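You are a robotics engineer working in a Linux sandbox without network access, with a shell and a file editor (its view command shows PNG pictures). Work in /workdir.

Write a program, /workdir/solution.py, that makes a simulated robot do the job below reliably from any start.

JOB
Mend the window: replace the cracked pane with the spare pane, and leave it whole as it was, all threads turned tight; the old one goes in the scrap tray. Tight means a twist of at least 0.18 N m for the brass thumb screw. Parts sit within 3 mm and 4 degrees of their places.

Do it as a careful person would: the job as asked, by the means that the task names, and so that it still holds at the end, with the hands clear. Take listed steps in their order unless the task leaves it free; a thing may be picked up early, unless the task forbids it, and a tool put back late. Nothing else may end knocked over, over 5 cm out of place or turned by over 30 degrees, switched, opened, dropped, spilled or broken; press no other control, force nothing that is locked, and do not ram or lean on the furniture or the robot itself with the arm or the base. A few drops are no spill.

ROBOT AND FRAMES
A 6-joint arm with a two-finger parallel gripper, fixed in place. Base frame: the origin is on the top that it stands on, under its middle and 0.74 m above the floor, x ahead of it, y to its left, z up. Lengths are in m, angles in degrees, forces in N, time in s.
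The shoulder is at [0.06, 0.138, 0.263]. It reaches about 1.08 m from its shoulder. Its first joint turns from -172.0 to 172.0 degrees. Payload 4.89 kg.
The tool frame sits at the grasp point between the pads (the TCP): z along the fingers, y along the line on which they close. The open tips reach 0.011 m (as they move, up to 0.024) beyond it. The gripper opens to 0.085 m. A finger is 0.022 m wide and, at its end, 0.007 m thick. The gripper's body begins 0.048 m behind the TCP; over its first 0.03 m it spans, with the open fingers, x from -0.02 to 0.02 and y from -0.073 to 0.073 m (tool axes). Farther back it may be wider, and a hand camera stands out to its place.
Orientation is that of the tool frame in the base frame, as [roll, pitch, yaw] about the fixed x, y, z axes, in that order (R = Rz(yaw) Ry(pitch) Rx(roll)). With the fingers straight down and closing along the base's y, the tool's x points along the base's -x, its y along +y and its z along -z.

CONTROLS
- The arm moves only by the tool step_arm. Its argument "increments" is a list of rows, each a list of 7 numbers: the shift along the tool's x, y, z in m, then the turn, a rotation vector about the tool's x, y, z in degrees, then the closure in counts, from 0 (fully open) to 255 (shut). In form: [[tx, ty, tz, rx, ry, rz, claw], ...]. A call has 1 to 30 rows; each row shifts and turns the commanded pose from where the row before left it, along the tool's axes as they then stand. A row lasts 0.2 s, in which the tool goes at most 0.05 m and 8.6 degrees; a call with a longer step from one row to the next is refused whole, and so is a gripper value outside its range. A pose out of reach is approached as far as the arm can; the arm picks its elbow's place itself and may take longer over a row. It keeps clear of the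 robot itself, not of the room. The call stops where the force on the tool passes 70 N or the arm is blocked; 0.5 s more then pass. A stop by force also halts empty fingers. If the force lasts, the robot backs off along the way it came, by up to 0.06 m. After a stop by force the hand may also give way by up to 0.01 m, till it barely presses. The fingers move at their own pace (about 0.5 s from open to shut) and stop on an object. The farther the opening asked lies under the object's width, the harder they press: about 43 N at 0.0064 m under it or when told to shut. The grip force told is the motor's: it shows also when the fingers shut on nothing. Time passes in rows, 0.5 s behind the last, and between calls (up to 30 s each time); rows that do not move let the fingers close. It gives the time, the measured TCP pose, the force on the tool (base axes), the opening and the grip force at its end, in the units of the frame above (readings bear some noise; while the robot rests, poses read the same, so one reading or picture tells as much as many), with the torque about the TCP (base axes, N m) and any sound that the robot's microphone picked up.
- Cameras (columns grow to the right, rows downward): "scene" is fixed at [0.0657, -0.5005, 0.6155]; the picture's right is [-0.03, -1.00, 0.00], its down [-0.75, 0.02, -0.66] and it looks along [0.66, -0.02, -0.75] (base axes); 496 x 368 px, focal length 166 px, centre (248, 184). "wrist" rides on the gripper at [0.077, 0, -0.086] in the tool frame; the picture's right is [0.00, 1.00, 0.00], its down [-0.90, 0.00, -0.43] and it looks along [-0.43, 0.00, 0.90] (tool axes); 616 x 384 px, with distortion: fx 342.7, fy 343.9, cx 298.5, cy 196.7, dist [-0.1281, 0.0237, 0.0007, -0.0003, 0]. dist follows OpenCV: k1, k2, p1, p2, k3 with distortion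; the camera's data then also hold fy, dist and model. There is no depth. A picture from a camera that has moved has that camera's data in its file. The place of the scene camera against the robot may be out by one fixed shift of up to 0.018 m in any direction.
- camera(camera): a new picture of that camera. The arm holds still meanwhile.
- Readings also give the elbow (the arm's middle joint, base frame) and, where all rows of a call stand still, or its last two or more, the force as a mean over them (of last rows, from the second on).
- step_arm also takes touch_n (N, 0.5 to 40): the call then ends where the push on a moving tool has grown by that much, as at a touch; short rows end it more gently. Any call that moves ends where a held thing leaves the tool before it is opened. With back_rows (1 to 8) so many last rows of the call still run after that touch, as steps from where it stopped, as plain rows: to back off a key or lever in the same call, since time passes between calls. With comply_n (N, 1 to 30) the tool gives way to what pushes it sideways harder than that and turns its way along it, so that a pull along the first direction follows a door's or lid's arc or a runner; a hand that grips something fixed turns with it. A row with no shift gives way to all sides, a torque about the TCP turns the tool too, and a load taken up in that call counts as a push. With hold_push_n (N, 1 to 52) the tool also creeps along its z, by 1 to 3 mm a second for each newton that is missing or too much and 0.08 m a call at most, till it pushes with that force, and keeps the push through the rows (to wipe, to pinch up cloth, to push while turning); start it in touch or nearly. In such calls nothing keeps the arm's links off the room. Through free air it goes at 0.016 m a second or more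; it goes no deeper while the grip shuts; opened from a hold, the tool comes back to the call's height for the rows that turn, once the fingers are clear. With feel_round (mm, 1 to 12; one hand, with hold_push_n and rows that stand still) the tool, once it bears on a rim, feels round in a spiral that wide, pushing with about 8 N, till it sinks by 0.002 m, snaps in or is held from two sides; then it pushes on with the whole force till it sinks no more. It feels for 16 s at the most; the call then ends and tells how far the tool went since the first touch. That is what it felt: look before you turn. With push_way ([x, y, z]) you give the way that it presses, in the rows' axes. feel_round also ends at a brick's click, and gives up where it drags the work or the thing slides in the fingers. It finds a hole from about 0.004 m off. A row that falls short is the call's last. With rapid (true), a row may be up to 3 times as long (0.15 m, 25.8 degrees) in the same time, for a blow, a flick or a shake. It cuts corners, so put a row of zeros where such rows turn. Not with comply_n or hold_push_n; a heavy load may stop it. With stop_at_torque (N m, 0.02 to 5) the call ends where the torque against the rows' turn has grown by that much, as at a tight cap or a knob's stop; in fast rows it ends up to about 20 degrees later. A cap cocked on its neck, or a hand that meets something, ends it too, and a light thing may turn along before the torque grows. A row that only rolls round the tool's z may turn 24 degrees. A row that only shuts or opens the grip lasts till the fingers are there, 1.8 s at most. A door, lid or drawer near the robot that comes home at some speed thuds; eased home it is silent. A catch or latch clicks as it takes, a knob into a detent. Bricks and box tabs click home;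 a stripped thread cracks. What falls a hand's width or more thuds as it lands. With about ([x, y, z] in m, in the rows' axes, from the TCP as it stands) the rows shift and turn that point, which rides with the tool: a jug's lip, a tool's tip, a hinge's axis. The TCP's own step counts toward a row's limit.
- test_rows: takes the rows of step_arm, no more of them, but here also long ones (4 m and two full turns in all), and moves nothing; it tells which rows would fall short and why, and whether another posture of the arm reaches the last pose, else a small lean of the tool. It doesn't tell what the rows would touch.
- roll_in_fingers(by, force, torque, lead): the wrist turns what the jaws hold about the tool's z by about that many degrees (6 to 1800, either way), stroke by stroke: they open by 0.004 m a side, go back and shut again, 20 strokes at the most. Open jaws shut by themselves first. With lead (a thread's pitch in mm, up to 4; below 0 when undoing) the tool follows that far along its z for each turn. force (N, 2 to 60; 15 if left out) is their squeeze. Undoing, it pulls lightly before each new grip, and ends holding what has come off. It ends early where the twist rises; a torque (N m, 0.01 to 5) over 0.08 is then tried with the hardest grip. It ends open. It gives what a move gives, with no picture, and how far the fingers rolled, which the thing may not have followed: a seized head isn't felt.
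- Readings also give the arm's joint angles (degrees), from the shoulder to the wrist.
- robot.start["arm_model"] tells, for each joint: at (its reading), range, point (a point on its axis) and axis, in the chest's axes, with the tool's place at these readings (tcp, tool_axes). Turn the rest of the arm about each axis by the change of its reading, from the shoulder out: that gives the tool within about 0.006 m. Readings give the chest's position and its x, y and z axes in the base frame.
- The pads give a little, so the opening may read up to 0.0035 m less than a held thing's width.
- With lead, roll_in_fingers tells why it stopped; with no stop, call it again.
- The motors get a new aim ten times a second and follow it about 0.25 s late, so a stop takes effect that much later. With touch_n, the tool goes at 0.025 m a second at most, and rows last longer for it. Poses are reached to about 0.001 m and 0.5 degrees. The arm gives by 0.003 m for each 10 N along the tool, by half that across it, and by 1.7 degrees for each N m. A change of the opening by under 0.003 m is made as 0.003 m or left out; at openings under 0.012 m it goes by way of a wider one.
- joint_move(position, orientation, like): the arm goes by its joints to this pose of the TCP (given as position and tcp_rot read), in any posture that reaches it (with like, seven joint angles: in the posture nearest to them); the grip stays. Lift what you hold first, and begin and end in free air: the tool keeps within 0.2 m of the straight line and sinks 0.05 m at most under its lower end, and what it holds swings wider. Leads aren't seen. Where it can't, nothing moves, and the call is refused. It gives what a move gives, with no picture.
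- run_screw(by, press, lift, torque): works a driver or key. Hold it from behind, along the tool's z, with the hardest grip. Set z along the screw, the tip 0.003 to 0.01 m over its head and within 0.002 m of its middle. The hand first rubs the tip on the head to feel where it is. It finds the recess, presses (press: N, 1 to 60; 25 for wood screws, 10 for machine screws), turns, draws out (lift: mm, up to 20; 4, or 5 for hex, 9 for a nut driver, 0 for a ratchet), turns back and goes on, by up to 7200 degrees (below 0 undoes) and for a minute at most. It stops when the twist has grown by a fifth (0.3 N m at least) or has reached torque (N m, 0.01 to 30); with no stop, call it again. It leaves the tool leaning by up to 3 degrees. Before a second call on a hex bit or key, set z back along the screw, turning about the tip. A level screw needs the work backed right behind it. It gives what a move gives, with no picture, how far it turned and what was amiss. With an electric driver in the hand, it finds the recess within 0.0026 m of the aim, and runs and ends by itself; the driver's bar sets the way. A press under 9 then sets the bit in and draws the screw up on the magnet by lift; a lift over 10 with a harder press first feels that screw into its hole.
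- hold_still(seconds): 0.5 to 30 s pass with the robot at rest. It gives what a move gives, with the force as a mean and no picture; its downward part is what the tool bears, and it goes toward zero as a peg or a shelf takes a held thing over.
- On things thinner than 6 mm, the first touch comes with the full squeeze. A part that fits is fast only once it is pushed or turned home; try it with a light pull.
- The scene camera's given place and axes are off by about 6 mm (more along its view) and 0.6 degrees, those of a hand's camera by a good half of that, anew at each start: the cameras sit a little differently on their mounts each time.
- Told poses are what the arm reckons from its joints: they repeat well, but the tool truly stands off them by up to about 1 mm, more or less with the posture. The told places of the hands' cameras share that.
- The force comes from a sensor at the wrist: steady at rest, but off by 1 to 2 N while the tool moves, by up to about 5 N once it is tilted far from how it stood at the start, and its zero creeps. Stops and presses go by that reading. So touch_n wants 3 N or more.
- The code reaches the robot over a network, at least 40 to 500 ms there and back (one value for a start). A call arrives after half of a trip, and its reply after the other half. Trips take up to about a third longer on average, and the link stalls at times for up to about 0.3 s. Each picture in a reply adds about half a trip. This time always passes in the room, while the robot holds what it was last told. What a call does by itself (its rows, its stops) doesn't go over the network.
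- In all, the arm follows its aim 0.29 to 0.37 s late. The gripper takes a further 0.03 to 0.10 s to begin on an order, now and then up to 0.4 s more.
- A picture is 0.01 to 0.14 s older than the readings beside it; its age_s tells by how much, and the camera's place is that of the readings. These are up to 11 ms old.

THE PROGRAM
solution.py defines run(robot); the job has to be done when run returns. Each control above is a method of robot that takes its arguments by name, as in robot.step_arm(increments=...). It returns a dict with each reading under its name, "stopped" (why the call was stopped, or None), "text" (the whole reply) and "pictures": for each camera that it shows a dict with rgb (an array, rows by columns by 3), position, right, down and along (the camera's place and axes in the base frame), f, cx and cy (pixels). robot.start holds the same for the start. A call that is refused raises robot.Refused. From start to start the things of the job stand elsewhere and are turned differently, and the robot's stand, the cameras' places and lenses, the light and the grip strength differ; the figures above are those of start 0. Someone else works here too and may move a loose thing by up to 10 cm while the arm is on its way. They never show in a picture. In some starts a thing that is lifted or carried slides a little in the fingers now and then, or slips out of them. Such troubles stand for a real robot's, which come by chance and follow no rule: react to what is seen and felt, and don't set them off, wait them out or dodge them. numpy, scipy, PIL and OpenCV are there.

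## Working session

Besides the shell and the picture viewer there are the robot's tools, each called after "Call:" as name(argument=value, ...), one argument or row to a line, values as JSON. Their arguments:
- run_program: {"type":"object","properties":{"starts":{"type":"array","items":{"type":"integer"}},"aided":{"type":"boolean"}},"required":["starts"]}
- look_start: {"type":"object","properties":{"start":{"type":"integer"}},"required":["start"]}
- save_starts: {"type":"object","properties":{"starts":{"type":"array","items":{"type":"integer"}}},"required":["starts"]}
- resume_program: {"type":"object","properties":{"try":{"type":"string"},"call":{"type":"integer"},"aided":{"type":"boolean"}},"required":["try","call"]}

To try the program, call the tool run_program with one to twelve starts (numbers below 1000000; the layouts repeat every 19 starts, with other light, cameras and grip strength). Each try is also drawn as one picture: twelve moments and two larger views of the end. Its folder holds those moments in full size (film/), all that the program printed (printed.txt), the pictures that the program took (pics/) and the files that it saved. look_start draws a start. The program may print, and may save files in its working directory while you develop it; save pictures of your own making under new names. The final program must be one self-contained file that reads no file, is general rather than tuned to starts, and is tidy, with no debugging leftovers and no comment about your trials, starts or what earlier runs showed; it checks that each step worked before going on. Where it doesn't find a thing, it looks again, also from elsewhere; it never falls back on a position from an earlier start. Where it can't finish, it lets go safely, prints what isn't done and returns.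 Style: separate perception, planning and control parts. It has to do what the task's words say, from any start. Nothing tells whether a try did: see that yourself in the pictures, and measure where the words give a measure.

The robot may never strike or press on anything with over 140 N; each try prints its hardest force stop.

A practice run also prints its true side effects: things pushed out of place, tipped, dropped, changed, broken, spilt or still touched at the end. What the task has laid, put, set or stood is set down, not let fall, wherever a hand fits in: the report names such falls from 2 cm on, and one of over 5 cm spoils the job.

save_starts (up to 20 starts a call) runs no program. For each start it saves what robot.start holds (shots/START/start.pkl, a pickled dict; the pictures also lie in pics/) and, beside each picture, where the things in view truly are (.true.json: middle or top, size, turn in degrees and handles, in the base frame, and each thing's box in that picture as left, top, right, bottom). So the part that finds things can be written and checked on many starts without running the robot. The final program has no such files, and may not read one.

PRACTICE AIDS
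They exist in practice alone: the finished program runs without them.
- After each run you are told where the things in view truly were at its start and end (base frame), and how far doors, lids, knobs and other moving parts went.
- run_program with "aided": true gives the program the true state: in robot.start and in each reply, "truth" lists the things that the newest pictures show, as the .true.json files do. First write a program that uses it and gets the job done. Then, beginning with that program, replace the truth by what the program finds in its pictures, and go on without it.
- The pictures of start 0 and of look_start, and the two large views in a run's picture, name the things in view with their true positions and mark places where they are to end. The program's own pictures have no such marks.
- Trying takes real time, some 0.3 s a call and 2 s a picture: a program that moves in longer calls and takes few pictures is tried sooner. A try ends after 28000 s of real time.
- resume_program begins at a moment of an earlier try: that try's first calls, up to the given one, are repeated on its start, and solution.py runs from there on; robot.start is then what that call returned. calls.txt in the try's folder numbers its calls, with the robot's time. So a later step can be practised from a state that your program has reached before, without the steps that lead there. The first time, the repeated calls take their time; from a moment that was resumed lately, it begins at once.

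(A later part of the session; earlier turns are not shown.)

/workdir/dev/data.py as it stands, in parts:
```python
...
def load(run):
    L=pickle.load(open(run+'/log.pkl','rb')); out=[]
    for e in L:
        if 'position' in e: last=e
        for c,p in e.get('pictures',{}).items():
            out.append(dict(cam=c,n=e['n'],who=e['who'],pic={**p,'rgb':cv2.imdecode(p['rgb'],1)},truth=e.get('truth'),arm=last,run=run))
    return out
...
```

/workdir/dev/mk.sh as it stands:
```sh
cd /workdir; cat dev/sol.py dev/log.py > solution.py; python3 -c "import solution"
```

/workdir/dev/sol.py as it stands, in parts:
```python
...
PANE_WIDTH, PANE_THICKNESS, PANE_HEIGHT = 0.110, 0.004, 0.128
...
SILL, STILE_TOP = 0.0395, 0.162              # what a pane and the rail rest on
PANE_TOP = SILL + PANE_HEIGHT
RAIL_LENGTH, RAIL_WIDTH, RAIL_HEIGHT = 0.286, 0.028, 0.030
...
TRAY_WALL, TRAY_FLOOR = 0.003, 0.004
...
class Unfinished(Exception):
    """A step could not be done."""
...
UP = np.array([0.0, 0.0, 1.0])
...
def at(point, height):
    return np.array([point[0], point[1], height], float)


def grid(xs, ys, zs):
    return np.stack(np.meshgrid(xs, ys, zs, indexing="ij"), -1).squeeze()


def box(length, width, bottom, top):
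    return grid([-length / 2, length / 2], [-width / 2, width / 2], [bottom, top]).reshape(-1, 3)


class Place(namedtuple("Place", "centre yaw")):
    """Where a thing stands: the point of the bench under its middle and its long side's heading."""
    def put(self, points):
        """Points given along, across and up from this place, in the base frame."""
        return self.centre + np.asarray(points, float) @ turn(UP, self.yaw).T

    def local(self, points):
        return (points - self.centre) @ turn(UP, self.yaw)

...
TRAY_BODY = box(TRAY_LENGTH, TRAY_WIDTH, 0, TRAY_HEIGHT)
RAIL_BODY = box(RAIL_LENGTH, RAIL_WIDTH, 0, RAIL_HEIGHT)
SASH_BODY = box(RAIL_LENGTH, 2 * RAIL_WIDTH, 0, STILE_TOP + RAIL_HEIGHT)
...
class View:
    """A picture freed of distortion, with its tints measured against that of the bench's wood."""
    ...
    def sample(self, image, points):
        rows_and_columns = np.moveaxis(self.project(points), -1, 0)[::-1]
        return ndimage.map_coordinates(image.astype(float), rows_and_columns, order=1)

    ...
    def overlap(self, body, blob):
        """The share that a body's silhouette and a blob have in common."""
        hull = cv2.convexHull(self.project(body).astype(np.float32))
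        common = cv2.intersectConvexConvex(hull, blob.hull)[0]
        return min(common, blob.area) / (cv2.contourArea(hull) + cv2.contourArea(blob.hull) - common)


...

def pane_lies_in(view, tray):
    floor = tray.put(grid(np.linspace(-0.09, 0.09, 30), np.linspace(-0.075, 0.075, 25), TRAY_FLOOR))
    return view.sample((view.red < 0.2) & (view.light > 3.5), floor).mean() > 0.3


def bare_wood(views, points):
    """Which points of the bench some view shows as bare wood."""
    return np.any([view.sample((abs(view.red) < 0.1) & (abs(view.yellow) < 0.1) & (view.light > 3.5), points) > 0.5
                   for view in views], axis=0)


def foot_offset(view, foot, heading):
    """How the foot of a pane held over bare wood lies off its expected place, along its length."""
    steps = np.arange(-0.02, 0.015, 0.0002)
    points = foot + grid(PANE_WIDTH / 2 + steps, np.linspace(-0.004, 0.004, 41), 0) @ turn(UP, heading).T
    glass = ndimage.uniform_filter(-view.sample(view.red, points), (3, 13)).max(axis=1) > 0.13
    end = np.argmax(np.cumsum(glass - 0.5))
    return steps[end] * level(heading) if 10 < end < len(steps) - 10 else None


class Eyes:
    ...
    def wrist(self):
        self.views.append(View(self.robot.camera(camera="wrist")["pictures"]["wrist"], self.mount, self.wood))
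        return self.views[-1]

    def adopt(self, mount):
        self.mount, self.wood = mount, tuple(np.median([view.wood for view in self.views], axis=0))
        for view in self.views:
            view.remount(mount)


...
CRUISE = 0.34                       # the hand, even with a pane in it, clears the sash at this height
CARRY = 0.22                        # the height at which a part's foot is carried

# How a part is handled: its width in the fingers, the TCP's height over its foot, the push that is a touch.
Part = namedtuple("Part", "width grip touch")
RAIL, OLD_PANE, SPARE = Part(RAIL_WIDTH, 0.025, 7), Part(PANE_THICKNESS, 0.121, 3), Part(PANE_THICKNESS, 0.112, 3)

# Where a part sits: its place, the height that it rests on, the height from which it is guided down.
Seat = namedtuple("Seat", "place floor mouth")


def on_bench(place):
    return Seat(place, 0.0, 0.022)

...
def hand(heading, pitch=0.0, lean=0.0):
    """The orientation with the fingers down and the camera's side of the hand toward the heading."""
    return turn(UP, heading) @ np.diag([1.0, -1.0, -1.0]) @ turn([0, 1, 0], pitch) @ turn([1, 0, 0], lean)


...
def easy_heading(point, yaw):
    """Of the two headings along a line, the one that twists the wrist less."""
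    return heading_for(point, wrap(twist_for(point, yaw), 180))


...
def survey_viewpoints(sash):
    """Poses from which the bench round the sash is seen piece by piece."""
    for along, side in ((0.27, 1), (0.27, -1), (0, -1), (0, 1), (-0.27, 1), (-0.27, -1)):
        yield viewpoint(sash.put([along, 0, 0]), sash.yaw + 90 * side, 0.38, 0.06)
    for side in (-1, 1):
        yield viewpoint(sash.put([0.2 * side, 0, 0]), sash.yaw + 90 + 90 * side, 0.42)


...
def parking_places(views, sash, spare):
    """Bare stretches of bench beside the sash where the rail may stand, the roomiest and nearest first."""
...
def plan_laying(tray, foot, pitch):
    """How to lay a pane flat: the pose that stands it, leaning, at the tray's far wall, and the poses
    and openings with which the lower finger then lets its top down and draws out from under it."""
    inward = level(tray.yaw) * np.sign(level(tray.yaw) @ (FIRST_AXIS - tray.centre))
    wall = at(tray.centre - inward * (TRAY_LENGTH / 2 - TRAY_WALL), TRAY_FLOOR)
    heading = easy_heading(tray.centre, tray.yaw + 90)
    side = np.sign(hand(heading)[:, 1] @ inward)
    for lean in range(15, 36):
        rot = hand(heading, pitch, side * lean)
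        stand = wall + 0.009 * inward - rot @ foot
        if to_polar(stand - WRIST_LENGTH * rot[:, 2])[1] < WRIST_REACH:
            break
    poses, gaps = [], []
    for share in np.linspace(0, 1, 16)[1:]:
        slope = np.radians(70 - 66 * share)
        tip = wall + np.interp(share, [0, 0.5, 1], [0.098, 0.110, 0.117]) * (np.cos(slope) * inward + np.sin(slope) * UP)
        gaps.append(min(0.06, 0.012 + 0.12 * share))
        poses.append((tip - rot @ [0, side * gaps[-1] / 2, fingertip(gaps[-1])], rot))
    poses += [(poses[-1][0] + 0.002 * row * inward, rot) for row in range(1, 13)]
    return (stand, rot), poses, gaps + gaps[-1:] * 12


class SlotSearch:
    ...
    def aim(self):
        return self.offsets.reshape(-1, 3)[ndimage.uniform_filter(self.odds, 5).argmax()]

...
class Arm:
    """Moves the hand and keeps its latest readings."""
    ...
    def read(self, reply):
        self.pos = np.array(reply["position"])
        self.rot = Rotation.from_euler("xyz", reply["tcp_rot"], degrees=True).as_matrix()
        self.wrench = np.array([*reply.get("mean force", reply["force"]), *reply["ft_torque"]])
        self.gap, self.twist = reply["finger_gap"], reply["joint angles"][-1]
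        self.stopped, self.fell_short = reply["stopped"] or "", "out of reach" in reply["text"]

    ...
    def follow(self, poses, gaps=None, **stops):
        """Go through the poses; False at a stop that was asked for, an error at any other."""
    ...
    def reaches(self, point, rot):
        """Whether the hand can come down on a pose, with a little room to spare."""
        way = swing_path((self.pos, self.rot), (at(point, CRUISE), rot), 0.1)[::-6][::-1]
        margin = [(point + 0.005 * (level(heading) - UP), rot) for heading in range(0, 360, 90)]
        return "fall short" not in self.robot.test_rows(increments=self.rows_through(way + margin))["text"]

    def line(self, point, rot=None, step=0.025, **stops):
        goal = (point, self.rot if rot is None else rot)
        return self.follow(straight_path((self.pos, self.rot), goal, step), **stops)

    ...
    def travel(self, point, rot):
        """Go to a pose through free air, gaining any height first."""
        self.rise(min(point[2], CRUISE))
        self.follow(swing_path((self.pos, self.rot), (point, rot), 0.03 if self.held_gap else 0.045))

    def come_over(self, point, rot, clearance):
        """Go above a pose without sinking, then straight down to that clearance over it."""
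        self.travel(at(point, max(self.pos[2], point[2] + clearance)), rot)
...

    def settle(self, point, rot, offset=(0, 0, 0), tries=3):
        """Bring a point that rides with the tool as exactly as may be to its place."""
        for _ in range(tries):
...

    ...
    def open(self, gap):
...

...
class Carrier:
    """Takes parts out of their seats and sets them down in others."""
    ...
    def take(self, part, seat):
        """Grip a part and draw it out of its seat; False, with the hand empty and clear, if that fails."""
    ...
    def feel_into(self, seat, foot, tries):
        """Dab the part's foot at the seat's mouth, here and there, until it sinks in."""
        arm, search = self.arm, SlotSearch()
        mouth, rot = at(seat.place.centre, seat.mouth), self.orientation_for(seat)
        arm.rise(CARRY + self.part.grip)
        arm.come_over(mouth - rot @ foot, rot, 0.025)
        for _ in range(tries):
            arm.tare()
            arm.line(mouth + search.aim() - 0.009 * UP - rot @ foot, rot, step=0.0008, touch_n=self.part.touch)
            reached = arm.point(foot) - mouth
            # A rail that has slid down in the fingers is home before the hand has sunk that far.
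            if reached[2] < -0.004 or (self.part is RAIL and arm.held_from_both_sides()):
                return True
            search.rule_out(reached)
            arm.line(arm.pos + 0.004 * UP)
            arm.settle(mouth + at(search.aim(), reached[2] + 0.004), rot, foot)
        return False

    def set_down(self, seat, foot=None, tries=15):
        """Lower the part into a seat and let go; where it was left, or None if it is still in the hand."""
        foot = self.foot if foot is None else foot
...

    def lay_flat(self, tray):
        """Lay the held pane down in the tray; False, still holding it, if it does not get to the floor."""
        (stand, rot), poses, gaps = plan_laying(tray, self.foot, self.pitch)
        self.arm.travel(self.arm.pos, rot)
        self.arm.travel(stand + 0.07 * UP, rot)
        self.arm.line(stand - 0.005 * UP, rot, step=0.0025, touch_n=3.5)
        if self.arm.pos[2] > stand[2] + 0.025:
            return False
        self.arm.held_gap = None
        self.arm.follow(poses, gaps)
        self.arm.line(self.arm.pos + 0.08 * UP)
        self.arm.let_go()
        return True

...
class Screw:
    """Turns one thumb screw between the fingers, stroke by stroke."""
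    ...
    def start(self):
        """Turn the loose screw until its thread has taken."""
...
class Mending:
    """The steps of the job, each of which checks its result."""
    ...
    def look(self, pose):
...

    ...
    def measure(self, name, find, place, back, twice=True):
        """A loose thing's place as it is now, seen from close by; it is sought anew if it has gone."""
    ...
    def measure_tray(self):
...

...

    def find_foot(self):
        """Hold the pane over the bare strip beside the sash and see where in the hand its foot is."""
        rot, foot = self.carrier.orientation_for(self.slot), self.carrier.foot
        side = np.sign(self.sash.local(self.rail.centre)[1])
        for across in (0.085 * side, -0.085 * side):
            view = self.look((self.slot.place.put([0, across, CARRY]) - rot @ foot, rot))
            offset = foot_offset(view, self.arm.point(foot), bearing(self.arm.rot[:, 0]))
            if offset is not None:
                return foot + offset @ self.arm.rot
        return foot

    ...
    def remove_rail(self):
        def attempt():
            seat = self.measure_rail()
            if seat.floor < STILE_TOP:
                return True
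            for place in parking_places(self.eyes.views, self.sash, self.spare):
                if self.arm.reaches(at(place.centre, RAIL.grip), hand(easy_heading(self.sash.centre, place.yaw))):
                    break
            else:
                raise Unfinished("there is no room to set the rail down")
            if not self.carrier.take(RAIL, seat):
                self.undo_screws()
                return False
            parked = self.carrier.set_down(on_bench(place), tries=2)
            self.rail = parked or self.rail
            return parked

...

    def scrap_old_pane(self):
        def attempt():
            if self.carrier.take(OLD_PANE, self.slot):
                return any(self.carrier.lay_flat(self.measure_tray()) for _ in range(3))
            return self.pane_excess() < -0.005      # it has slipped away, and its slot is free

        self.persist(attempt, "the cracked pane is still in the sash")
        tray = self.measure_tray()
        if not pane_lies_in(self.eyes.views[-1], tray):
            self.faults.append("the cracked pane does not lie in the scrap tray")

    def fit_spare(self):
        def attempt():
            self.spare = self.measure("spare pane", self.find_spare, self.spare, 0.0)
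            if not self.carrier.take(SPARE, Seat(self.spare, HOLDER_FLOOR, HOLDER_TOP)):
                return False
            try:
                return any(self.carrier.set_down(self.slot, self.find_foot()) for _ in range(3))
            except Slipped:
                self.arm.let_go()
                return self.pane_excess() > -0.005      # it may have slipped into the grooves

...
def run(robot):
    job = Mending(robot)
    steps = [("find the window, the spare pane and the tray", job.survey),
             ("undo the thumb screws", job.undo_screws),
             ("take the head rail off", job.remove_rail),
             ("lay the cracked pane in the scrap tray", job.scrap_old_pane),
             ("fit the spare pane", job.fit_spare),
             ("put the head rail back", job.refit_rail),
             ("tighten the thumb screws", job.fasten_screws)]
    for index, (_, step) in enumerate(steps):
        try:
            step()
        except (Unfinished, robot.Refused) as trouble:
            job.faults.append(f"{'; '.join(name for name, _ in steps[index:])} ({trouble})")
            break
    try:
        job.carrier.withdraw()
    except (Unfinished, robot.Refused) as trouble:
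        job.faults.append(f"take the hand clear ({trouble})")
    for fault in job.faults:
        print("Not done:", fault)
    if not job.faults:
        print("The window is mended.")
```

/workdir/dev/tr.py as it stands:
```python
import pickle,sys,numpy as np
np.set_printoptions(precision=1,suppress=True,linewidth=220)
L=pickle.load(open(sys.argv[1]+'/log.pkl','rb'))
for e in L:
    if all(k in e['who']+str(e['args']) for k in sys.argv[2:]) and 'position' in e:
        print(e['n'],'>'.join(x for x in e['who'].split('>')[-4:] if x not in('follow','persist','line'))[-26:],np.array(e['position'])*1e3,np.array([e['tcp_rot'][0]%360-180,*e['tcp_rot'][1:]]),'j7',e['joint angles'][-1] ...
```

```bash
cd /workdir && cp dev/sol.py dev/sol_v2.py && python3 - <<'EOF'
s=open('dev/sol.py').read()
def rep(a,b):
    global s
    assert s.count(a)==1,(s.count(a),a)
    s=s.replace(a,b)
rep('''RAIL, OLD_PANE, SPARE = Part(RAIL_WIDTH, 0.025, 7), Part(PANE_THICKNESS, 0.121, 3), Part(PANE_THICKNESS, 0.112, 3)
''','''RAIL = Part(RAIL_WIDTH, 0.029, 7)
OLD_PANE = Part(PANE_THICKNESS, 0.121, 3)
SPARE = Part(PANE_THICKNESS, 0.112, 3)
''')
rep('''CARRY = 0.22                        # the height at which a part's foot is carried
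''','''CARRY = 0.22                        # the height at which a part's foot is carried
SLIDE_ROOM = 0.048                  # kept under a carried part, which may have slid down in the fingers
''')
rep("arm.come_over(mouth - rot @ foot, rot, 0.025)","arm.come_over(mouth - rot @ foot, rot, SLIDE_ROOM)")
rep('''            arm.settle(mouth + at(search.aim(), reached[2] + 0.004), rot, foot)
        return False
''','''            arm.settle(mouth + at(search.aim(), reached[2] + 0.004), rot, foot)
        # A foot that touches higher than anything round the mouth hangs that much lower than was thought.
        self.foot = self.foot - max(0.0, reached[2] - (PANE_TOP - STILE_TOP)) * UP @ rot
        return False
''')
rep("return any(self.carrier.set_down(self.slot, self.find_foot()) for _ in range(3))",
    "return any(self.carrier.set_down(self.slot, self.find_foot(), tries) for tries in (6, 15, 25))")
rep('''    def lay_flat(self, tray):
        """Lay the held pane down in the tray; False, still holding it, if it does not get to the floor."""
        (stand, rot), poses, gaps = plan_laying(tray, self.foot, self.pitch)
        self.arm.travel(self.arm.pos, rot)
        self.arm.travel(stand + 0.07 * UP, rot)
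        self.arm.line(''','''    def hold_over(self, laying):
        self.arm.travel(self.arm.pos, laying.rot)
        self.arm.travel(laying.stand + 0.07 * UP, laying.rot)

    def lay_flat(self, laying):
        """Lay the held pane down in the tray; False, still holding it, if it does not get to the floor."""
        stand, rot, poses, gaps = laying
        self.arm.line(''')
rep('''    return (stand, rot), poses, gaps + gaps[-1:] * 12''','''    return Laying(stand, rot, poses, gaps + gaps[-1:] * 12)''')
rep('''    """How to lay a pane flat: the pose that stands it, leaning, at the tray's far wall, and the poses
    and openings with which the lower finger then lets its top down and draws out from under it."""
''','''    """Stand a pane, leaning, at the tray's far wall; the lower finger then lets its top down and draws out."""
''')
rep('''Seat = namedtuple("Seat", "place floor mouth")
''','''Seat = namedtuple("Seat", "place floor mouth")

# How a pane is laid flat: the pose that stands it on its foot, and the poses and openings that follow.
Laying = namedtuple("Laying", "stand rot poses gaps")
''')
rep('''def pane_lies_in(view, tray):
    floor = tray.put(grid(np.linspace(-0.09, 0.09, 30), np.linspace(-0.075, 0.075, 25), TRAY_FLOOR))
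    return view.sample((view.red < 0.2) & (view.light > 3.5), floor).mean() > 0.3


''','')
rep('''def foot_offset(''','''def tray_is_at(view, tray):
    return bare_wood([view], tray.put(TRAY_INSIDE)).mean() < 0.06


def pane_lies_in(view, tray):
    return view.sample((view.red < 0.2) & (view.light > 3.5), tray.put(TRAY_INSIDE)).mean() > 0.3


def foot_offset(''')
rep('''RAIL_BODY = box(''','''TRAY_INSIDE = grid(np.linspace(-0.09, 0.09, 30), np.linspace(-0.075, 0.075, 25), TRAY_FLOOR)
RAIL_BODY = box(''')
rep('''    def scrap_old_pane(self):
        def attempt():
            if self.carrier.take(OLD_PANE, self.slot):
                return any(self.carrier.lay_flat(self.measure_tray()) for _ in range(3))
''','''    def scrap_old_pane(self):
        def lay_in_tray():
            laying = plan_laying(self.measure_tray(), self.carrier.foot, self.carrier.pitch)
            self.carrier.hold_over(laying)
            return tray_is_at(self.eyes.wrist(), self.tray) and self.carrier.lay_flat(laying)

        def attempt():
            if self.carrier.take(OLD_PANE, self.slot):
                return any(lay_in_tray() for _ in range(3))
''')
rep('''            for place in parking_places(self.eyes.views, self.sash, self.spare):
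                if self.arm.reaches(at(place.centre, RAIL.grip), hand(easy_heading(self.sash.centre, place.yaw))):
                    break
            else:
                raise Unfinished("there is no room to set the rail down")
''','''            place = self.find_parking()
''')
rep('''    def find_foot(self):''','''    def find_parking(self):
        """A place within reach that is free for the rail now."""
        views, rot = self.eyes.views[-2:], hand(easy_heading(self.sash.centre, self.sash.yaw))
        for pose in survey_viewpoints(self.sash):
            for place in parking_places(views, self.sash, self.spare):
                if self.arm.reaches(at(place.centre, RAIL.grip), rot):
                    return place
            views.append(self.look(pose))
        raise Unfinished("there is no room to set the rail down")

    def find_foot(self):''')
open('dev/sol.py','w').write(s)
EOF
sh dev/mk.sh; cat dev/fp.py | head -30
cat > dev/pk.py <<'EOF'
import pickle,sys,numpy as np,cv2
sys.path.insert(0,'/workdir/dev'); import sol
from sol import *
for f in sys.argv[1:]:
    L=pickle.load(open(f+'/log.pkl','rb'))
    T={t['name']:t for t in L[0]['truth']}
    P=lambda n: Place(at(T[n]['centre'],0),T[n]['yaw'])
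    sash,spare=P('sash head rail'),P('spare pane')
    E=[e for e in L if e['call']=='camera' and 'wrist' in e['pictures'] and e['who'].startswith(('survey','remove_rail'))]
    pic=lambda e:{**e['pictures']['wrist'],'rgb':cv2.imdecode(e['pictures']['wrist']['rgb'],1)}
    wood=tuple(np.median([View(pic(e)).wood for e in E[:9]],axis=0))
    V=[View(pic(e),wood=wood) for e in E]
    show=lambda ps:[tuple(np.round(sash.local(p.centre)[:2]*100).astype(int).tolist()) for p in ps[:3]]+[len(ps)]
    print(f,show(parking_places(V,sash,spare)),'|',show(parking_places(V[-2:],sash,spare)))
EOF
python3 dev/pk.py runs/016_* runs/017_start{0,2,3,7,16,17,18}
```

```text
# false positives / hit rate of the finders over all logged pictures
import sys; sys.path.insert(0,'/workdir/dev')
from data import *; from sol import *
for r in sys.argv[1:]:
    E=load(r); C,y=thing(E[3],'sash head rail'); sash=Place(at(C,0),y); V=[View(e['pic']) for e in E[2:13] if e['cam']=='wrist']; m,_=calibrate(V,sash); w=tuple(np.median([v.wood for v in V],0)); last={}
    for e in E[::-1]:
        for t in e['truth']: last[t['name']]=t
    out=[]; n=0
    for e in E:
        for t in e['truth']: last[t['name']]=t
        P=lambda k:Place(at(last[k].get('centre',last[k].get('top')),0),last[k]['yaw'])
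        v=View(e['pic'],m,w) if e['cam']=='wrist' else View(e['pic'])
        s=find_spare(v,[sash.put(SASH_BODY),P('sash head rail').put(RAIL_BODY)]); n+=s is not None
        if s and not s.near(P('spare pane'),0.04,20): out.append(('FP',e['n'],e['who'][:10],sash.local(s.centre).round(2)))
        if 'spare>' in e['who'] and e['who'].endswith('measure>look>wrist'): out.append((e['n'],s and (1e3*P('spare pane').local(s.centre)[:2]).round(1).tolist()))
    print(r,n,*out)
runs/016_start1 [(0, -14), (0, 14), (-4, -14), 12] | [(0, -14), (-4, -14), (0, 14), 12]
runs/016_start10 [(0, -14), (-4, -14), (4, -14), 9] | [(0, -14), (-4, -14), (4, -14), 9]
runs/016_start11 [(0, -14), (4, -14), (-4, -14), 8] | [(0, -14), (4, -14), (-4, -14), 5]
runs/016_start12 [(0, -14), (-4, -14), (0, -19), 5] | [(0, -14), (-4, -14), (4, -14), 5]
runs/016_start13 [(0, -14), (4, -14), (-4, -14), 6] | [(0, -14), (-4, -14), (4, -14), 6]
runs/016_start14 [(0, -14), (4, -14), (-4, -14), 10] | [(0, -14), (4, -14), (-4, -14), 10]
runs/016_start15 [(0, -14), (-4, -14), (4, -14), 11] | [(0, -14), (-4, -14), (4, -14), 11]
runs/016_start4 [(0, -14), (4, -14), (-4, -14), 6] | [(0, -14), (4, -14), (-4, -14), 6]
runs/016_start5 [(0, -14), (4, -14), (-4, -14), 9] | [(0, -14), (4, -14), (-4, -14), 9]
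runs/016_start6 [(0, -14), (0, 14), (4, -14), 12] | [(0, -14), (0, 14), (4, -14), 12]
runs/016_start8 [(0, -14), (-4, -14), (0, -19), 12] | [(0, -14), (-4, -14), (0, 14), 9]
runs/016_start9 [(0, -14), (4, -14), (-4, -14), 6] | [(0, -14), (4, -14), (-4, -14), 5]
runs/017_start0 [(0, -14), (0, 14), (-4, -14), 12] | [(0, -14), (0, 14), (-4, -14), 12]
runs/017_start2 [(0, -14), (-4, -14), (4, -14), 10] | [(0, -14), (-4, -14), (4, -14), 10]
runs/017_start3 [(0, -14), (0, 14), (4, -14), 12] | [(0, -14), (0, 14), (4, -14), 12]
runs/017_start7 [(0, -14), (4, -14), (-4, -14), 10] | [(0, -14), (4, -14), (-4, -14), 9]
runs/017_start16 [(0, -14), (4, -14), (-4, -14), 9] | [(0, -14), (4, -14), (-4, -14), 6]
runs/017_start17 [(0, -14), (-4, -14), (0, -19), 6] | [(0, -14), (4, -14), (-4, -14), 4]
runs/017_start18 [(0, -14), (-4, -14), (4, -14), 8] | [(0, -14), (4, -14), (-4, -14), 8]
```

```bash
cd /workdir && cat > dev/fault.py <<'EOF'


# ---- development fault injection (wrong beliefs only) ----
_SP={0:(0.314,-0.188),2:(0.443,-0.2),3:(0.253,-0.182),4:(0.194,-0.345),6:(0.274,0.258),8:(0.251,-0.252),11:(0.183,-0.275),12:(0.312,-0.285),15:(0.27,-0.237),1:(0.143,-0.318),18:(0.202,-0.306),13:(0.16,-0.343)}
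_run2=run
def run(robot):
    sp=[t for t in robot.start['truth'] if t['name']=='spare pane'][0]['centre']
    lay=min(_SP,key=lambda k:np.hypot(_SP[k][0]-sp[0],_SP[k][1]-sp[1]))
    done=set()
    def once(k):
        if k in done: return False
        done.add(k); return True
    def sh(p,d): return Place(p.put([*d,0]),p.yaw)
    take=Carrier.take; measure=Mending.measure
    def take2(s,part,seat):
        d={(12,RAIL):(0.03,0)}.get((lay,part))
        if d and seat.floor<0.1 and once('take'): seat=seat._replace(place=sh(seat.place,d))
        h={(0,SPARE):0.03,(2,SPARE):0.02,(3,OLD_PANE):0.022,(4,RAIL):0.017,(6,SPARE):0.028}.get((lay,part))
        if h and (part is RAIL or once('take')):
            ok=take(s,part,seat._replace(floor=seat.floor+h,mouth=seat.mouth+h)); s.origin=seat
            return ok
        return take(s,part,seat)
    def measure2(s,name,*a,**k):
        p=measure(s,name,*a,**k); d={15:(0,0.06),13:(-0.04,0),8:(0.03,0.0)}.get(lay)
        return sh(p,d) if d and 'tray' in name and once(name) else p
    Carrier.take=take2; Mending.measure=measure2
    g=globals(); tia=g['tray_is_at']
    def tia2(v,t): print('tray wood',bare_wood([v],t.put(TRAY_INSIDE)).mean().round(3)); return tia(v,t)
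    g['tray_is_at']=tia2
    _run2(robot)
EOF
cat dev/sol.py dev/log.py dev/fault.py > solution.py; python3 -c "import solution"
```

```text
(no output)
```

Call:
run_program(
  starts=[0,2,3,4,6,8,12,13,15],
  aided=true,
)

```text
start 0: the program ran to its end; ended at 946 s after 377 calls; force stops 0; side effects: none; picture: runs/019_start0/film.png
truly, at the start (base frame, m): glass pane middle [0.34, -0.58, 0.103], turned 90.0 degrees; spare pane middle [0.314, -0.188, 0.076], turned 100.0 degrees; sash head rail middle [0.34, -0.52, 0.177], turned 90.0 degrees; brass thumb screw middle [0.34, -0.649, 0.185], turned 90.0 degrees; brass thumb screw middle [0.34, -0.391, 0.185], turned 90.0 degrees; cracked pane middle [0.34, -0.46, 0.103], turned 90.0 degrees; tray top [0.32, -0.83, 0.004], turned 90.0 degrees
truly, at the end (base frame, m): glass pane middle [0.34, -0.58, 0.103], turned 90.0 degrees; spare pane middle [0.34, -0.46, 0.103], turned 90.0 degrees; sash head rail middle [0.34, -0.521, 0.177], turned 90.0 degrees; brass thumb screw middle [0.34, -0.649, 0.185], turned -46.0 degrees; brass thumb screw middle [0.34, -0.391, 0.185], turned -48.0 degrees; cracked pane middle [0.317, -0.864, 0.006], turned 180.0 degrees; tray top [0.32, -0.831, 0.004], turned 90.0 degrees; scrap tray middle [0.32, -0.831, 0.018], turned 90.0 degrees
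tray wood 0.0
The window is mended.

start 2: the program ran to its end; ended at 962 s after 383 calls; force stops 0; side effects: none; picture: runs/019_start2/film.png
truly, at the start (base frame, m): glass pane middle [0.523, 0.156, 0.103], turned -135.0 degrees; spare pane middle [0.443, -0.2, 0.076], turned -147.0 degrees; sash head rail middle [0.481, 0.113, 0.177], turned -135.0 degrees; brass thumb screw middle [0.572, 0.204, 0.185], turned -135.0 degrees; brass thumb screw middle [0.39, 0.022, 0.185], turned -135.0 degrees; cracked pane middle [0.438, 0.071, 0.103], turned -135.0 degrees; tray top [0.714, 0.318, 0.004], turned -135.0 degrees
truly, at the end (base frame, m): glass pane middle [0.523, 0.156, 0.103], turned -135.0 degrees; spare pane middle [0.439, 0.071, 0.103], turned -135.0 degrees; sash head rail middle [0.481, 0.113, 0.177], turned -135.0 degrees; brass thumb screw middle [0.572, 0.204, 0.184], turned 92.0 degrees; brass thumb screw middle [0.39, 0.022, 0.185], turned 110.0 degrees; cracked pane middle [0.738, 0.342, 0.006], turned 135.0 degrees; tray top [0.715, 0.319, 0.004], turned -135.0 degrees; scrap tray middle [0.715, 0.319, 0.018], turned -135.0 degrees
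tray wood 0.0
The window is mended.

start 3: the program ran to its end; ended at 803 s after 355 calls; force stops 0; side effects: none; picture: runs/019_start3/film.png
truly, at the start (base frame, m): glass pane middle [0.34, -0.58, 0.103], turned 90.0 degrees; spare pane middle [0.253, -0.182, 0.076], turned 98.0 degrees; sash head rail middle [0.34, -0.52, 0.177], turned 90.0 degrees; brass thumb screw middle [0.34, -0.649, 0.185], turned 90.0 degrees; brass thumb screw middle [0.34, -0.391, 0.185], turned 90.0 degrees; cracked pane middle [0.34, -0.46, 0.103], turned 90.0 degrees; tray top [0.32, -0.83, 0.004], turned 90.0 degrees
truly, at the end (base frame, m): glass pane middle [0.34, -0.58, 0.103], turned 90.0 degrees; spare pane middle [0.34, -0.46, 0.103], turned 90.0 degrees; sash head rail middle [0.34, -0.52, 0.177], turned 90.0 degrees; brass thumb screw middle [0.34, -0.649, 0.185], turned -38.0 degrees; brass thumb screw middle [0.34, -0.391, 0.185], turned -39.0 degrees; cracked pane middle [0.316, -0.864, 0.006], turned 180.0 degrees; tray top [0.32, -0.832, 0.004], turned 90.0 degrees; scrap tray middle [0.32, -0.832, 0.018], turned 90.0 degrees
tray wood 0.0
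The window is mended.

start 4: the program ran to its end; ended at 910 s after 367 calls; force stops 0; side effects: none; picture: runs/019_start4/film.png
truly, at the start (base frame, m): glass pane middle [0.34, -0.58, 0.103], turned 90.0 degrees; spare pane middle [0.194, -0.345, 0.076], turned 86.0 degrees; sash head rail middle [0.34, -0.52, 0.177], turned 90.0 degrees; brass thumb screw middle [0.34, -0.649, 0.185], turned 90.0 degrees; brass thumb screw middle [0.34, -0.391, 0.185], turned 90.0 degrees; cracked pane middle [0.34, -0.46, 0.103], turned 90.0 degrees; tray top [0.32, -0.83, 0.004], turned 90.0 degrees; window sash leaflet middle [0.018, -0.876, 0.133], turned 78.0 degrees
truly, at the end (base frame, m): glass pane middle [0.34, -0.58, 0.103], turned 90.0 degrees; spare pane middle [0.34, -0.46, 0.103], turned 90.0 degrees; sash head rail middle [0.34, -0.521, 0.177], turned 90.0 degrees; brass thumb screw middle [0.34, -0.649, 0.185], turned -44.0 degrees; brass thumb screw middle [0.34, -0.391, 0.185], turned -33.0 degrees; cracked pane middle [0.32, -0.864, 0.006], turned -180.0 degrees; tray top [0.32, -0.832, 0.004], turned 90.0 degrees; scrap tray middle [0.32, -0.832, 0.018], turned 90.0 degrees
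tray wood 0.0
The window is mended.

start 6: the program ran to its end; ended at 867 s after 385 calls; force stops 0; side effects: none; picture: runs/019_start6/film.png
truly, at the start (base frame, m): glass pane middle [0.11, 0.63, 0.103], turned -90.0 degrees; spare pane middle [0.274, 0.258, 0.076], turned -107.0 degrees; sash head rail middle [0.11, 0.57, 0.177], turned -90.0 degrees; brass thumb screw middle [0.11, 0.699, 0.185], turned -90.0 degrees; brass thumb screw middle [0.11, 0.441, 0.185], turned -90.0 degrees; cracked pane middle [0.11, 0.51, 0.103], turned -90.0 degrees; tray top [0.13, 0.88, 0.004], turned -90.0 degrees
truly, at the end (base frame, m): glass pane middle [0.11, 0.63, 0.103], turned -90.0 degrees; spare pane middle [0.11, 0.51, 0.103], turned -90.0 degrees; sash head rail middle [0.11, 0.57, 0.177], turned -90.0 degrees; brass thumb screw middle [0.11, 0.699, 0.184], turned 152.0 degrees; brass thumb screw middle [0.11, 0.441, 0.184], turned 137.0 degrees; cracked pane middle [0.132, 0.914, 0.006], turned 180.0 degrees; tray top [0.13, 0.881, 0.004], turned -90.0 degrees; screw block middle [0.05, 0.28, 0.016], turned -90.0 degrees; pane holder middle [0.273, 0.258, 0.02], turned -107.0 degrees
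tray wood 0.0
The window is mended.

start 8: the program ran to its end; ended at 901 s after 352 calls; force stops 0; side effects: none; picture: runs/019_start8/film.png
truly, at the start (base frame, m): glass pane middle [0.29, -0.58, 0.103], turned 90.0 degrees; spare pane middle [0.251, -0.252, 0.076], turned 98.0 degrees; sash head rail middle [0.29, -0.52, 0.177], turned 90.0 degrees; brass thumb screw middle [0.29, -0.649, 0.184], turned 90.0 degrees; brass thumb screw middle [0.29, -0.391, 0.184], turned 90.0 degrees; cracked pane middle [0.29, -0.46, 0.103], turned 90.0 degrees; tray top [0.27, -0.83, 0.004], turned 90.0 degrees
truly, at the end (base frame, m): glass pane middle [0.29, -0.58, 0.103], turned 90.0 degrees; spare pane middle [0.29, -0.46, 0.103], turned 90.0 degrees; sash head rail middle [0.29, -0.52, 0.177], turned 90.0 degrees; brass thumb screw middle [0.29, -0.649, 0.184], turned -35.0 degrees; brass thumb screw middle [0.29, -0.391, 0.184], turned -26.0 degrees; cracked pane middle [0.271, -0.856, 0.006], turned -180.0 degrees; tray top [0.27, -0.83, 0.004], turned 90.0 degrees; scrap tray middle [0.27, -0.83, 0.017], turned 90.0 degrees
tray wood 0.043
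The window is mended.

start 12: the program ran to its end; ended at 1001 s after 446 calls; force stops 0; side effects: none; picture: runs/019_start12/film.png
truly, at the start (base frame, m): glass pane middle [0.453, 0.085, 0.103], turned -135.0 degrees; spare pane middle [0.312, -0.285, 0.076], turned -150.0 degrees; sash head rail middle [0.41, 0.042, 0.177], turned -135.0 degrees; brass thumb screw middle [0.501, 0.134, 0.185], turned -135.0 degrees; brass thumb screw middle [0.319, -0.049, 0.185], turned -135.0 degrees; cracked pane middle [0.368, 0.0, 0.103], turned -135.0 degrees; tray top [0.643, 0.247, 0.004], turned -135.0 degrees
truly, at the end (base frame, m): glass pane middle [0.453, 0.085, 0.103], turned -135.0 degrees; spare pane middle [0.367, 0.0, 0.103], turned -135.0 degrees; sash head rail middle [0.41, 0.043, 0.177], turned -135.0 degrees; brass thumb screw middle [0.501, 0.134, 0.185], turned 105.0 degrees; brass thumb screw middle [0.319, -0.049, 0.184], turned 101.0 degrees; cracked pane middle [0.669, 0.271, 0.006], turned 135.0 degrees; tray top [0.645, 0.249, 0.004], turned -135.0 degrees; screw block middle [0.163, -0.12, 0.016], turned -135.0 degrees; pane holder middle [0.311, -0.284, 0.02], turned -151.0 degrees
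tray wood 0.0
The window is mended.

start 13: the program ran to its end; ended at 846 s after 371 calls; force stops 0; side effects: none; picture: runs/019_start13/film.png
truly, at the start (base frame, m): glass pane middle [0.34, -0.58, 0.103], turned 90.0 degrees; spare pane middle [0.16, -0.343, 0.076], turned 128.0 degrees; sash head rail middle [0.34, -0.52, 0.177], turned 90.0 degrees; brass thumb screw middle [0.34, -0.649, 0.185], turned 90.0 degrees; brass thumb screw middle [0.34, -0.391, 0.185], turned 90.0 degrees; cracked pane middle [0.34, -0.46, 0.103], turned 90.0 degrees; tray top [0.32, -0.83, 0.004], turned 90.0 degrees
truly, at the end (base frame, m): glass pane middle [0.34, -0.58, 0.103], turned 90.0 degrees; spare pane middle [0.34, -0.46, 0.103], turned 90.0 degrees; sash head rail middle [0.34, -0.521, 0.177], turned 90.0 degrees; brass thumb screw middle [0.34, -0.649, 0.185], turned -47.0 degrees; brass thumb screw middle [0.34, -0.391, 0.185], turned -38.0 degrees; cracked pane middle [0.319, -0.864, 0.006], turned 180.0 degrees; tray top [0.32, -0.831, 0.004], turned 90.0 degrees; screw block middle [0.4, -0.23, 0.016], turned 90.0 degrees; pane holder middle [0.16, -0.343, 0.02], turned 128.0 degrees
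tray wood 0.132
tray wood 0.0
The window is mended.

start 15: the program ran to its end; ended at 912 s after 366 calls; force stops 0; side effects: none; picture: runs/019_start15/film.png
truly, at the start (base frame, m): glass pane middle [0.34, -0.58, 0.103], turned 90.0 degrees; spare pane middle [0.27, -0.237, 0.076], turned 108.0 degrees; sash head rail middle [0.34, -0.52, 0.177], turned 90.0 degrees; brass thumb screw middle [0.34, -0.649, 0.185], turned 90.0 degrees; brass thumb screw middle [0.34, -0.391, 0.185], turned 90.0 degrees; cracked pane middle [0.34, -0.46, 0.103], turned 90.0 degrees; tray top [0.32, -0.83, 0.004], turned 90.0 degrees; screw block middle [0.4, -0.23, 0.016], turned 90.0 degrees
truly, at the end (base frame, m): glass pane middle [0.34, -0.58, 0.103], turned 90.0 degrees; spare pane middle [0.34, -0.46, 0.103], turned 90.0 degrees; sash head rail middle [0.34, -0.52, 0.177], turned 90.0 degrees; brass thumb screw middle [0.34, -0.649, 0.185], turned -40.0 degrees; brass thumb screw middle [0.34, -0.391, 0.185], turned -35.0 degrees; cracked pane middle [0.32, -0.864, 0.006], turned 180.0 degrees; tray top [0.32, -0.831, 0.004], turned 90.0 degrees; scrap tray middle [0.32, -0.831, 0.018], turned 90.0 degrees
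tray wood 0.284
tray wood 0.0
The window is mended.
```

```bash
cd /workdir && python3 dev/st.py runs/019_* | cut -c1-150 && python3 dev/inhand.py runs/019_* | grep -v "MOVED pane holder" | cut -c1-200
```

```text
== runs/019_start0 calls 378 t 946.1 grip 43.2 dabs pane 9 rail 3 slides 5 out 4 undo 14 start 4 seek 0 meas 8 takes 4 maxF 10 tw [0.37, 0.49, 0.4, 0.
== runs/019_start12 calls 447 t 1000.8 grip 30.7 dabs pane 3 rail 9 slides 5 out 4 undo 14 start 4 seek 0 meas 12 takes 6 maxF 14 tw [0.3, 0.38, 0.11,
== runs/019_start13 calls 372 t 846.2 grip 31.5 dabs pane 3 rail 3 slides 5 out 4 undo 14 start 4 seek 0 meas 11 takes 4 maxF 10 tw [0.24, 0.08, 0.11,
== runs/019_start15 calls 367 t 911.6 grip 39.5 dabs pane 3 rail 3 slides 5 out 4 undo 14 start 4 seek 0 meas 9 takes 4 maxF 10 tw [0.29, 0.18, 0.24, 
== runs/019_start2 calls 384 t 961.4 grip 30.4 dabs pane 7 rail 3 slides 5 out 4 undo 14 start 4 seek 0 meas 8 takes 4 maxF 11 tw [0.43, 0.32, 0.24, 0
== runs/019_start3 calls 356 t 803.2 grip 36.4 dabs pane 3 rail 3 slides 5 out 4 undo 14 start 4 seek 0 meas 8 takes 4 maxF 10 tw [0.34, 0.27, 0.32, 0
== runs/019_start4 calls 368 t 910.2 grip 36.5 dabs pane 3 rail 2 slides 5 out 4 undo 14 start 4 seek 0 meas 8 takes 4 maxF 10 tw [0.22, 0.37, 0.22, 0
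== runs/019_start6 calls 386 t 867.4 grip 38.5 dabs pane 9 rail 3 slides 5 out 4 undo 14 start 4 seek 0 meas 8 takes 4 maxF 12 tw [0.32, 0.36, 0.17, 0
== runs/019_start8 calls 353 t 900.4 grip 34.8 dabs pane 3 rail 3 slides 5 out 4 undo 14 start 4 seek 0 meas 10 takes 4 maxF 13 tw [0.16, 0.22, 0.29, 
== runs/019_start0
   189 488.7 spare pane was [-0.3 -1.  78.1] inhand [-0.4  0.6 78. ] tilt 0 z 0.31 [0.167, 0.297] grip 39.9
== runs/019_start12
   140 324.7 sash head rail was [ 0.7  0.3 14.1] inhand [ 1.2  0.1 12. ] tilt 0 z 0.028 [0.001, 0.032] grip 29.7
   142 327.3 sash head rail was [ 1.2  0.1 12. ] inhand [ 0.9 -0.3 10.4] tilt 0 z 0.0264 [0.001, 0.031] grip 29.4
   272 LEFT glass pane [0.453 0.085 0.103] -135.0 0 tcp [0.4294 0.0603 0.2113]
== runs/019_start13
== runs/019_start15
== runs/019_start2
   156 402.9 cracked pane was [ 0.5 -0.5 57.4] inhand [ 0.2  0.4 60.3] tilt 1 z 0.3423 [0.217, 0.347] grip 27.0
   187 483.2 spare pane was [-0.1 -1.4 68.9] inhand [-0.2 -0.  68.9] tilt 0 z 0.3319 [0.199, 0.328] grip 27.0
   211 528.6 spare pane was [-0.2 -0.  68.9] inhand [ 1.3 -0.6 68.7] tilt 1 z 0.2857 [0.152, 0.282] grip 26.3
   219 549.1 spare pane was [ 1.3 -0.6 68.7] inhand [-0.3 -0.8 68. ] tilt 0 z 0.172 [0.039, 0.168] grip 26.5
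== runs/019_start3
== runs/019_start4
== runs/019_start6
== runs/019_start8
```

```bash
cd /workdir && python3 dev/tr.py runs/019_start12 remove_rail | tail -11 | cut -c1-170; python3 - <<'EOF'
import pickle,numpy as np
L=pickle.load(open('/workdir/runs/019_start12/log.pkl','rb'))
prev=None
for e in L:
    if 'refit_rail' in e['who'] and 'position' in e:
        r=[(t['centre'],t['yaw'],t['tilt']) for t in e.get('truth',[]) if 'rail' in t['name']]; s=[t['centre'][2] for t in e.get('truth',[]) if 'thumb' in t['name']]
        w=e['who'].split('>')
        if any(k in w for k in('grip','slide','held_from_both_sides')) or ('touch_n' in e['args'] and e['stopped']): print(e['n'],[x for x in w if x not in('line','follow')][-1],e['position'],e['force'],r,s)
EOF
```

```text
137 set_down>feel_into [311.9 142.   42.1] [   0.     0.  -134.5] j7 -43.7 [-0.5, 0.1, -2.4] [-0.01, -0.07, -0.01] g 29.7 
138 set_down>slide [311.6 141.5  29.5] [   0.     0.  -134.5] j7 -43.8 [-0.5, 0.4, -1.5] [-0.07, -0.08, -0.01] g 29.8 STOP
139 set_down>slide [311.4 141.5  29.1] [   0.     0.  -134.5] j7 -43.8 [-1.1, 0.0, -0.7] [0.0, -0.13, -0.01] g 29.8 STOP
140 set_down>slide [311.9 141.8  28. ] [   0.     0.  -134.5] j7 -43.8 [-0.6, 0.1, -0.9] [0.0, -0.07, -0.01] g 29.7 STOP
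141 set_down>slide [312.1 141.7  27. ] [   0.     0.  -134.5] j7 -43.8 [-0.7, 0.0, -0.8] [-0.01, -0.09, 0.0] g 29.5 STOP
142 set_down>slide [312.4 141.8  26.4] [   0.     0.  -134.5] j7 -43.8 [-1.0, -0.3, -1.5] [0.01, -0.15, -0.03] g 29.4 STOP
143 set_down>slide [312.1 141.   26. ] [   0.     0.  -134.5] j7 -43.9 [-0.7, 0.8, -0.8] [-0.14, -0.1, -0.01] g 29.8 STOP
144 tempt>set_down>let_go>open [312.  141.1  25.1] [   0.     0.  -134.4] j7 -43.9 [-0.9, 0.4, 0.2] [-0.07, -0.11, 0.0] g 0.1 
145 tempt>set_down>let_go>open [312.  141.1  25.1] [   0.     0.  -134.4] j7 -43.9 [-0.6, 0.4, 0.4] [-0.08, -0.08, -0.01] g 0.0 
146 set_down>let_go>rise [312.2 142.9 340.4] [   0.     0.  -134.4] j7 -43.5 [-0.6, -0.7, 0.0] [0.1, -0.09, -0.02] g 0.1 
147 tempt>set_down>let_go>open [312.2 142.9 340.3] [   0.     0.  -134.4] j7 -43.5 [-0.7, -0.6, 0.1] [0.08, -0.1, -0.01] g 0.0 
228 grip [0.2909, 0.1192, 0.0291] [-0.7, 0.6, 0.1] [([0.311, 0.14, 0.015], -135.0, 0)] [0.029, 0.029]
229 slide [0.2908, 0.1193, 0.066] [-0.6, 0.7, -2.7] [([0.311, 0.14, 0.052], -135.0, 0)] [0.06, 0.06]
234 feel_into [0.4101, 0.0422, 0.1946] [-0.9, 0.7, -1.1] [([0.431, 0.063, 0.18], -135.0, 1)] [0.185, 0.196]
235 held_from_both_sides [0.4096, 0.0431, 0.195] [2.3, -1.3, 0.2] [([0.43, 0.064, 0.181], -135.0, 1)] [0.186, 0.196]
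236 held_from_both_sides [0.4108, 0.0414, 0.1949] [-5.0, 6.5, 2.0] [([0.431, 0.062, 0.18], -135.0, 1)] [0.185, 0.196]
237 held_from_both_sides [0.4105, 0.0416, 0.1949] [-1.1, 1.4, 0.1] [([0.431, 0.062, 0.18], -135.0, 1)] [0.185, 0.196]
238 slide [0.4102, 0.0416, 0.1947] [-0.7, 0.5, -1.0] [([0.431, 0.062, 0.18], -135.0, 1)] [0.185, 0.196]
239 slide [0.4101, 0.0415, 0.1946] [-1.0, 0.4, -1.4] [([0.431, 0.062, 0.18], -135.0, 1)] [0.185, 0.196]
248 feel_height [0.467, 0.0988, 0.218] [-1.2, 0.6, 0.8] [([0.431, 0.063, 0.18], -135.0, 1)] [0.184, 0.196]
252 feel_height [0.3548, -0.0138, 0.2485] [-1.1, 0.1, 1.4] [([0.431, 0.063, 0.18], -135.0, 1)] [0.184, 0.196]
271 grip [0.429, 0.0606, 0.1912] [-1.6, 0.4, 0.7] [([0.431, 0.063, 0.18], -135.0, 1)] [0.184, 0.196]
272 slide [0.4294, 0.0603, 0.2113] [-1.6, -0.5, -2.2] [([0.432, 0.062, 0.2], -135.0, 1)] [0.204, 0.21]
277 feel_into [0.4102, 0.0426, 0.1918] [-1.3, -0.6, -1.1] [([0.413, 0.045, 0.18], -135.0, 1)] [0.191, 0.191]
278 slide [0.41, 0.0426, 0.1918] [-0.1, -0.7, -1.5] [([0.412, 0.045, 0.18], -135.0, 1)] [0.191, 0.191]
279 slide [0.4102, 0.0424, 0.1918] [-0.9, -0.5, -0.9] [([0.413, 0.045, 0.18], -135.0, 1)] [0.191, 0.191]
288 feel_height [0.4675, 0.099, 0.2175] [-1.0, -0.1, 1.1] [([0.413, 0.045, 0.18], -135.0, 1)] [0.191, 0.191]
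293 feel_height [0.3543, -0.0141, 0.221] [-1.3, 0.0, 1.2] [([0.413, 0.045, 0.18], -134.0, 1)] [0.191, 0.191]
311 grip [0.4132, 0.0448, 0.1907] [-1.3, -0.3, 0.6] [([0.413, 0.045, 0.18], -135.0, 1)] [0.191, 0.191]
312 slide [0.4124, 0.045, 0.2118] [-1.1, -0.5, -2.1] [([0.412, 0.045, 0.201], -135.0, 1)] [0.206, 0.211]
319 slide [0.4107, 0.0435, 0.1888] [-0.4, -0.6, -0.2] [([0.41, 0.043, 0.178], -135.0, 0)] [0.19, 0.19]
320 slide [0.4108, 0.0436, 0.1883] [-2.8, 0.6, 6.5] [([0.41, 0.043, 0.177], -135.0, 0)] [0.19, 0.19]
321 give_way [0.4109, 0.0436, 0.1883] [-3.2, -0.1, 5.9] [([0.41, 0.043, 0.177], -135.0, 0)] [0.19, 0.19]
330 feel_height [0.4668, 0.0992, 0.2161] [-1.0, -0.3, 0.5] [([0.41, 0.043, 0.177], -135.0, 0)] [0.19, 0.19]
335 feel_height [0.3539, -0.0136, 0.216] [-0.8, -0.5, 0.8] [([0.41, 0.043, 0.177], -135.0, 0)] [0.19, 0.19]
```

```bash
cd /workdir && python3 - <<'EOF'
s=open('dev/sol.py').read()
def rep(a,b,n=1):
    global s
    assert s.count(a)==n,(s.count(a),a)
    s=s.replace(a,b)
rep("tray.put(TRAY_INSIDE)).mean() < 0.06","tray.put(TRAY_INSIDE)).mean() < 0.025")
rep("tuple(np.median([view.wood","tuple(np.nanmedian([view.wood")
rep('''        except (Unfinished, robot.Refused) as trouble:
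            job.faults.append(f"{';''','''        except Exception as trouble:        # whatever ends the job, the hand still has to let go safely
            job.faults.append(f"{';''')
rep('''        tip = wall + np.interp(share, [0, 0.5, 1], [0.098, 0.110, 0.117]) * (np.cos(slope) * inward + np.sin(slope) * UP)
''','''        from_foot = np.interp(share, [0, 0.5, 1], [0.098, 0.110, 0.117])
        tip = wall + from_foot * (np.cos(slope) * inward + np.sin(slope) * UP)
''')
open('dev/sol.py','w').write(s)
EOF
awk 'length>120{print FILENAME": "FNR": "length}' dev/sol.py; python3 -m pyflakes dev/sol.py 2>&1 | head; 
python3 - <<'EOF'
import ast,re
s=open('/workdir/dev/sol.py').read(); t=ast.parse(s)
names=set()
for n in ast.walk(t):
    if isinstance(n,(ast.FunctionDef,ast.ClassDef)): names.add(n.name)
    if isinstance(n,ast.Name) and isinstance(n.ctx,ast.Store): names.add(n.id)
print('once only:',[n for n in names if len(re.findall(r'\b'+n+r'\b',s))<2])
EOF
cat > dev/margin.py <<'EOF'


# ---- development margins ----
_M={}
def _rec(k,v): _M.setdefault(k,[]).append(v); return v
_fh=Arm.feel_height; Arm.feel_height=lambda s,*a: _rec('height',_fh(s,*a))
_cs=crack_strength; crack_strength=lambda *a: _rec('crack',_cs(*a))
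_mb=match_body
def match_body(view,body,patches,likeness):
    p=_mb(view,body,patches,likeness)
    if any(x.name=='measure' for x in _tb.extract_stack()): _rec('tray' if body is TRAY_BODY else 'spare',max(view.overlap(p.put(body),b) for b in patches) if p else 0)
    return p
_pl=pane_lies_in
def pane_lies_in(view,tray): _rec('lies',view.sample((view.red < 0.2) & (view.light > 3.5), tray.put(TRAY_INSIDE)).mean()); return _pl(view,tray)
_ti=tray_is_at
def tray_is_at(v,t): _rec('wood',bare_wood([v],t.put(TRAY_INSIDE)).mean()); return _ti(v,t)
_fo=foot_offset
def foot_offset(*a):
    o=_fo(*a); _rec('foot',9 if o is None else np.linalg.norm(o)); return o
_pp=parking_places
def parking_places(*a):
    o=_pp(*a); _rec('park',len(o)); return o
_ca=calibrate
def calibrate(*a):
    o=_ca(*a); _rec('cal',int(o is not None)); return o
_pu=Screw.pull_up; Screw.pull_up=lambda s: _rec('twist',_pu(s))
_run3=run
def run(robot):
    try: _run3(robot)
    finally: _pk.dump(_M,open('margins.pkl','wb'))
EOF
cat > dev/mg.py <<'EOF'
import pickle,sys,numpy as np
for f in sys.argv[1:]:
    M=pickle.load(open(f+'/margins.pkl','rb'))
    print(f[5:],*[k+' '+','.join('%g'%x for x in np.round(np.array(v,float)*(1e3 if k in('height','foot') else 1),1 if k in('height','foot') else 2)) for k,v in M.items()])
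EOF
cat dev/sol.py dev/log.py dev/margin.py > solution.py; python3 -c "import solution"
```

```text
python3.13: No module named pyflakes
once only: []
```

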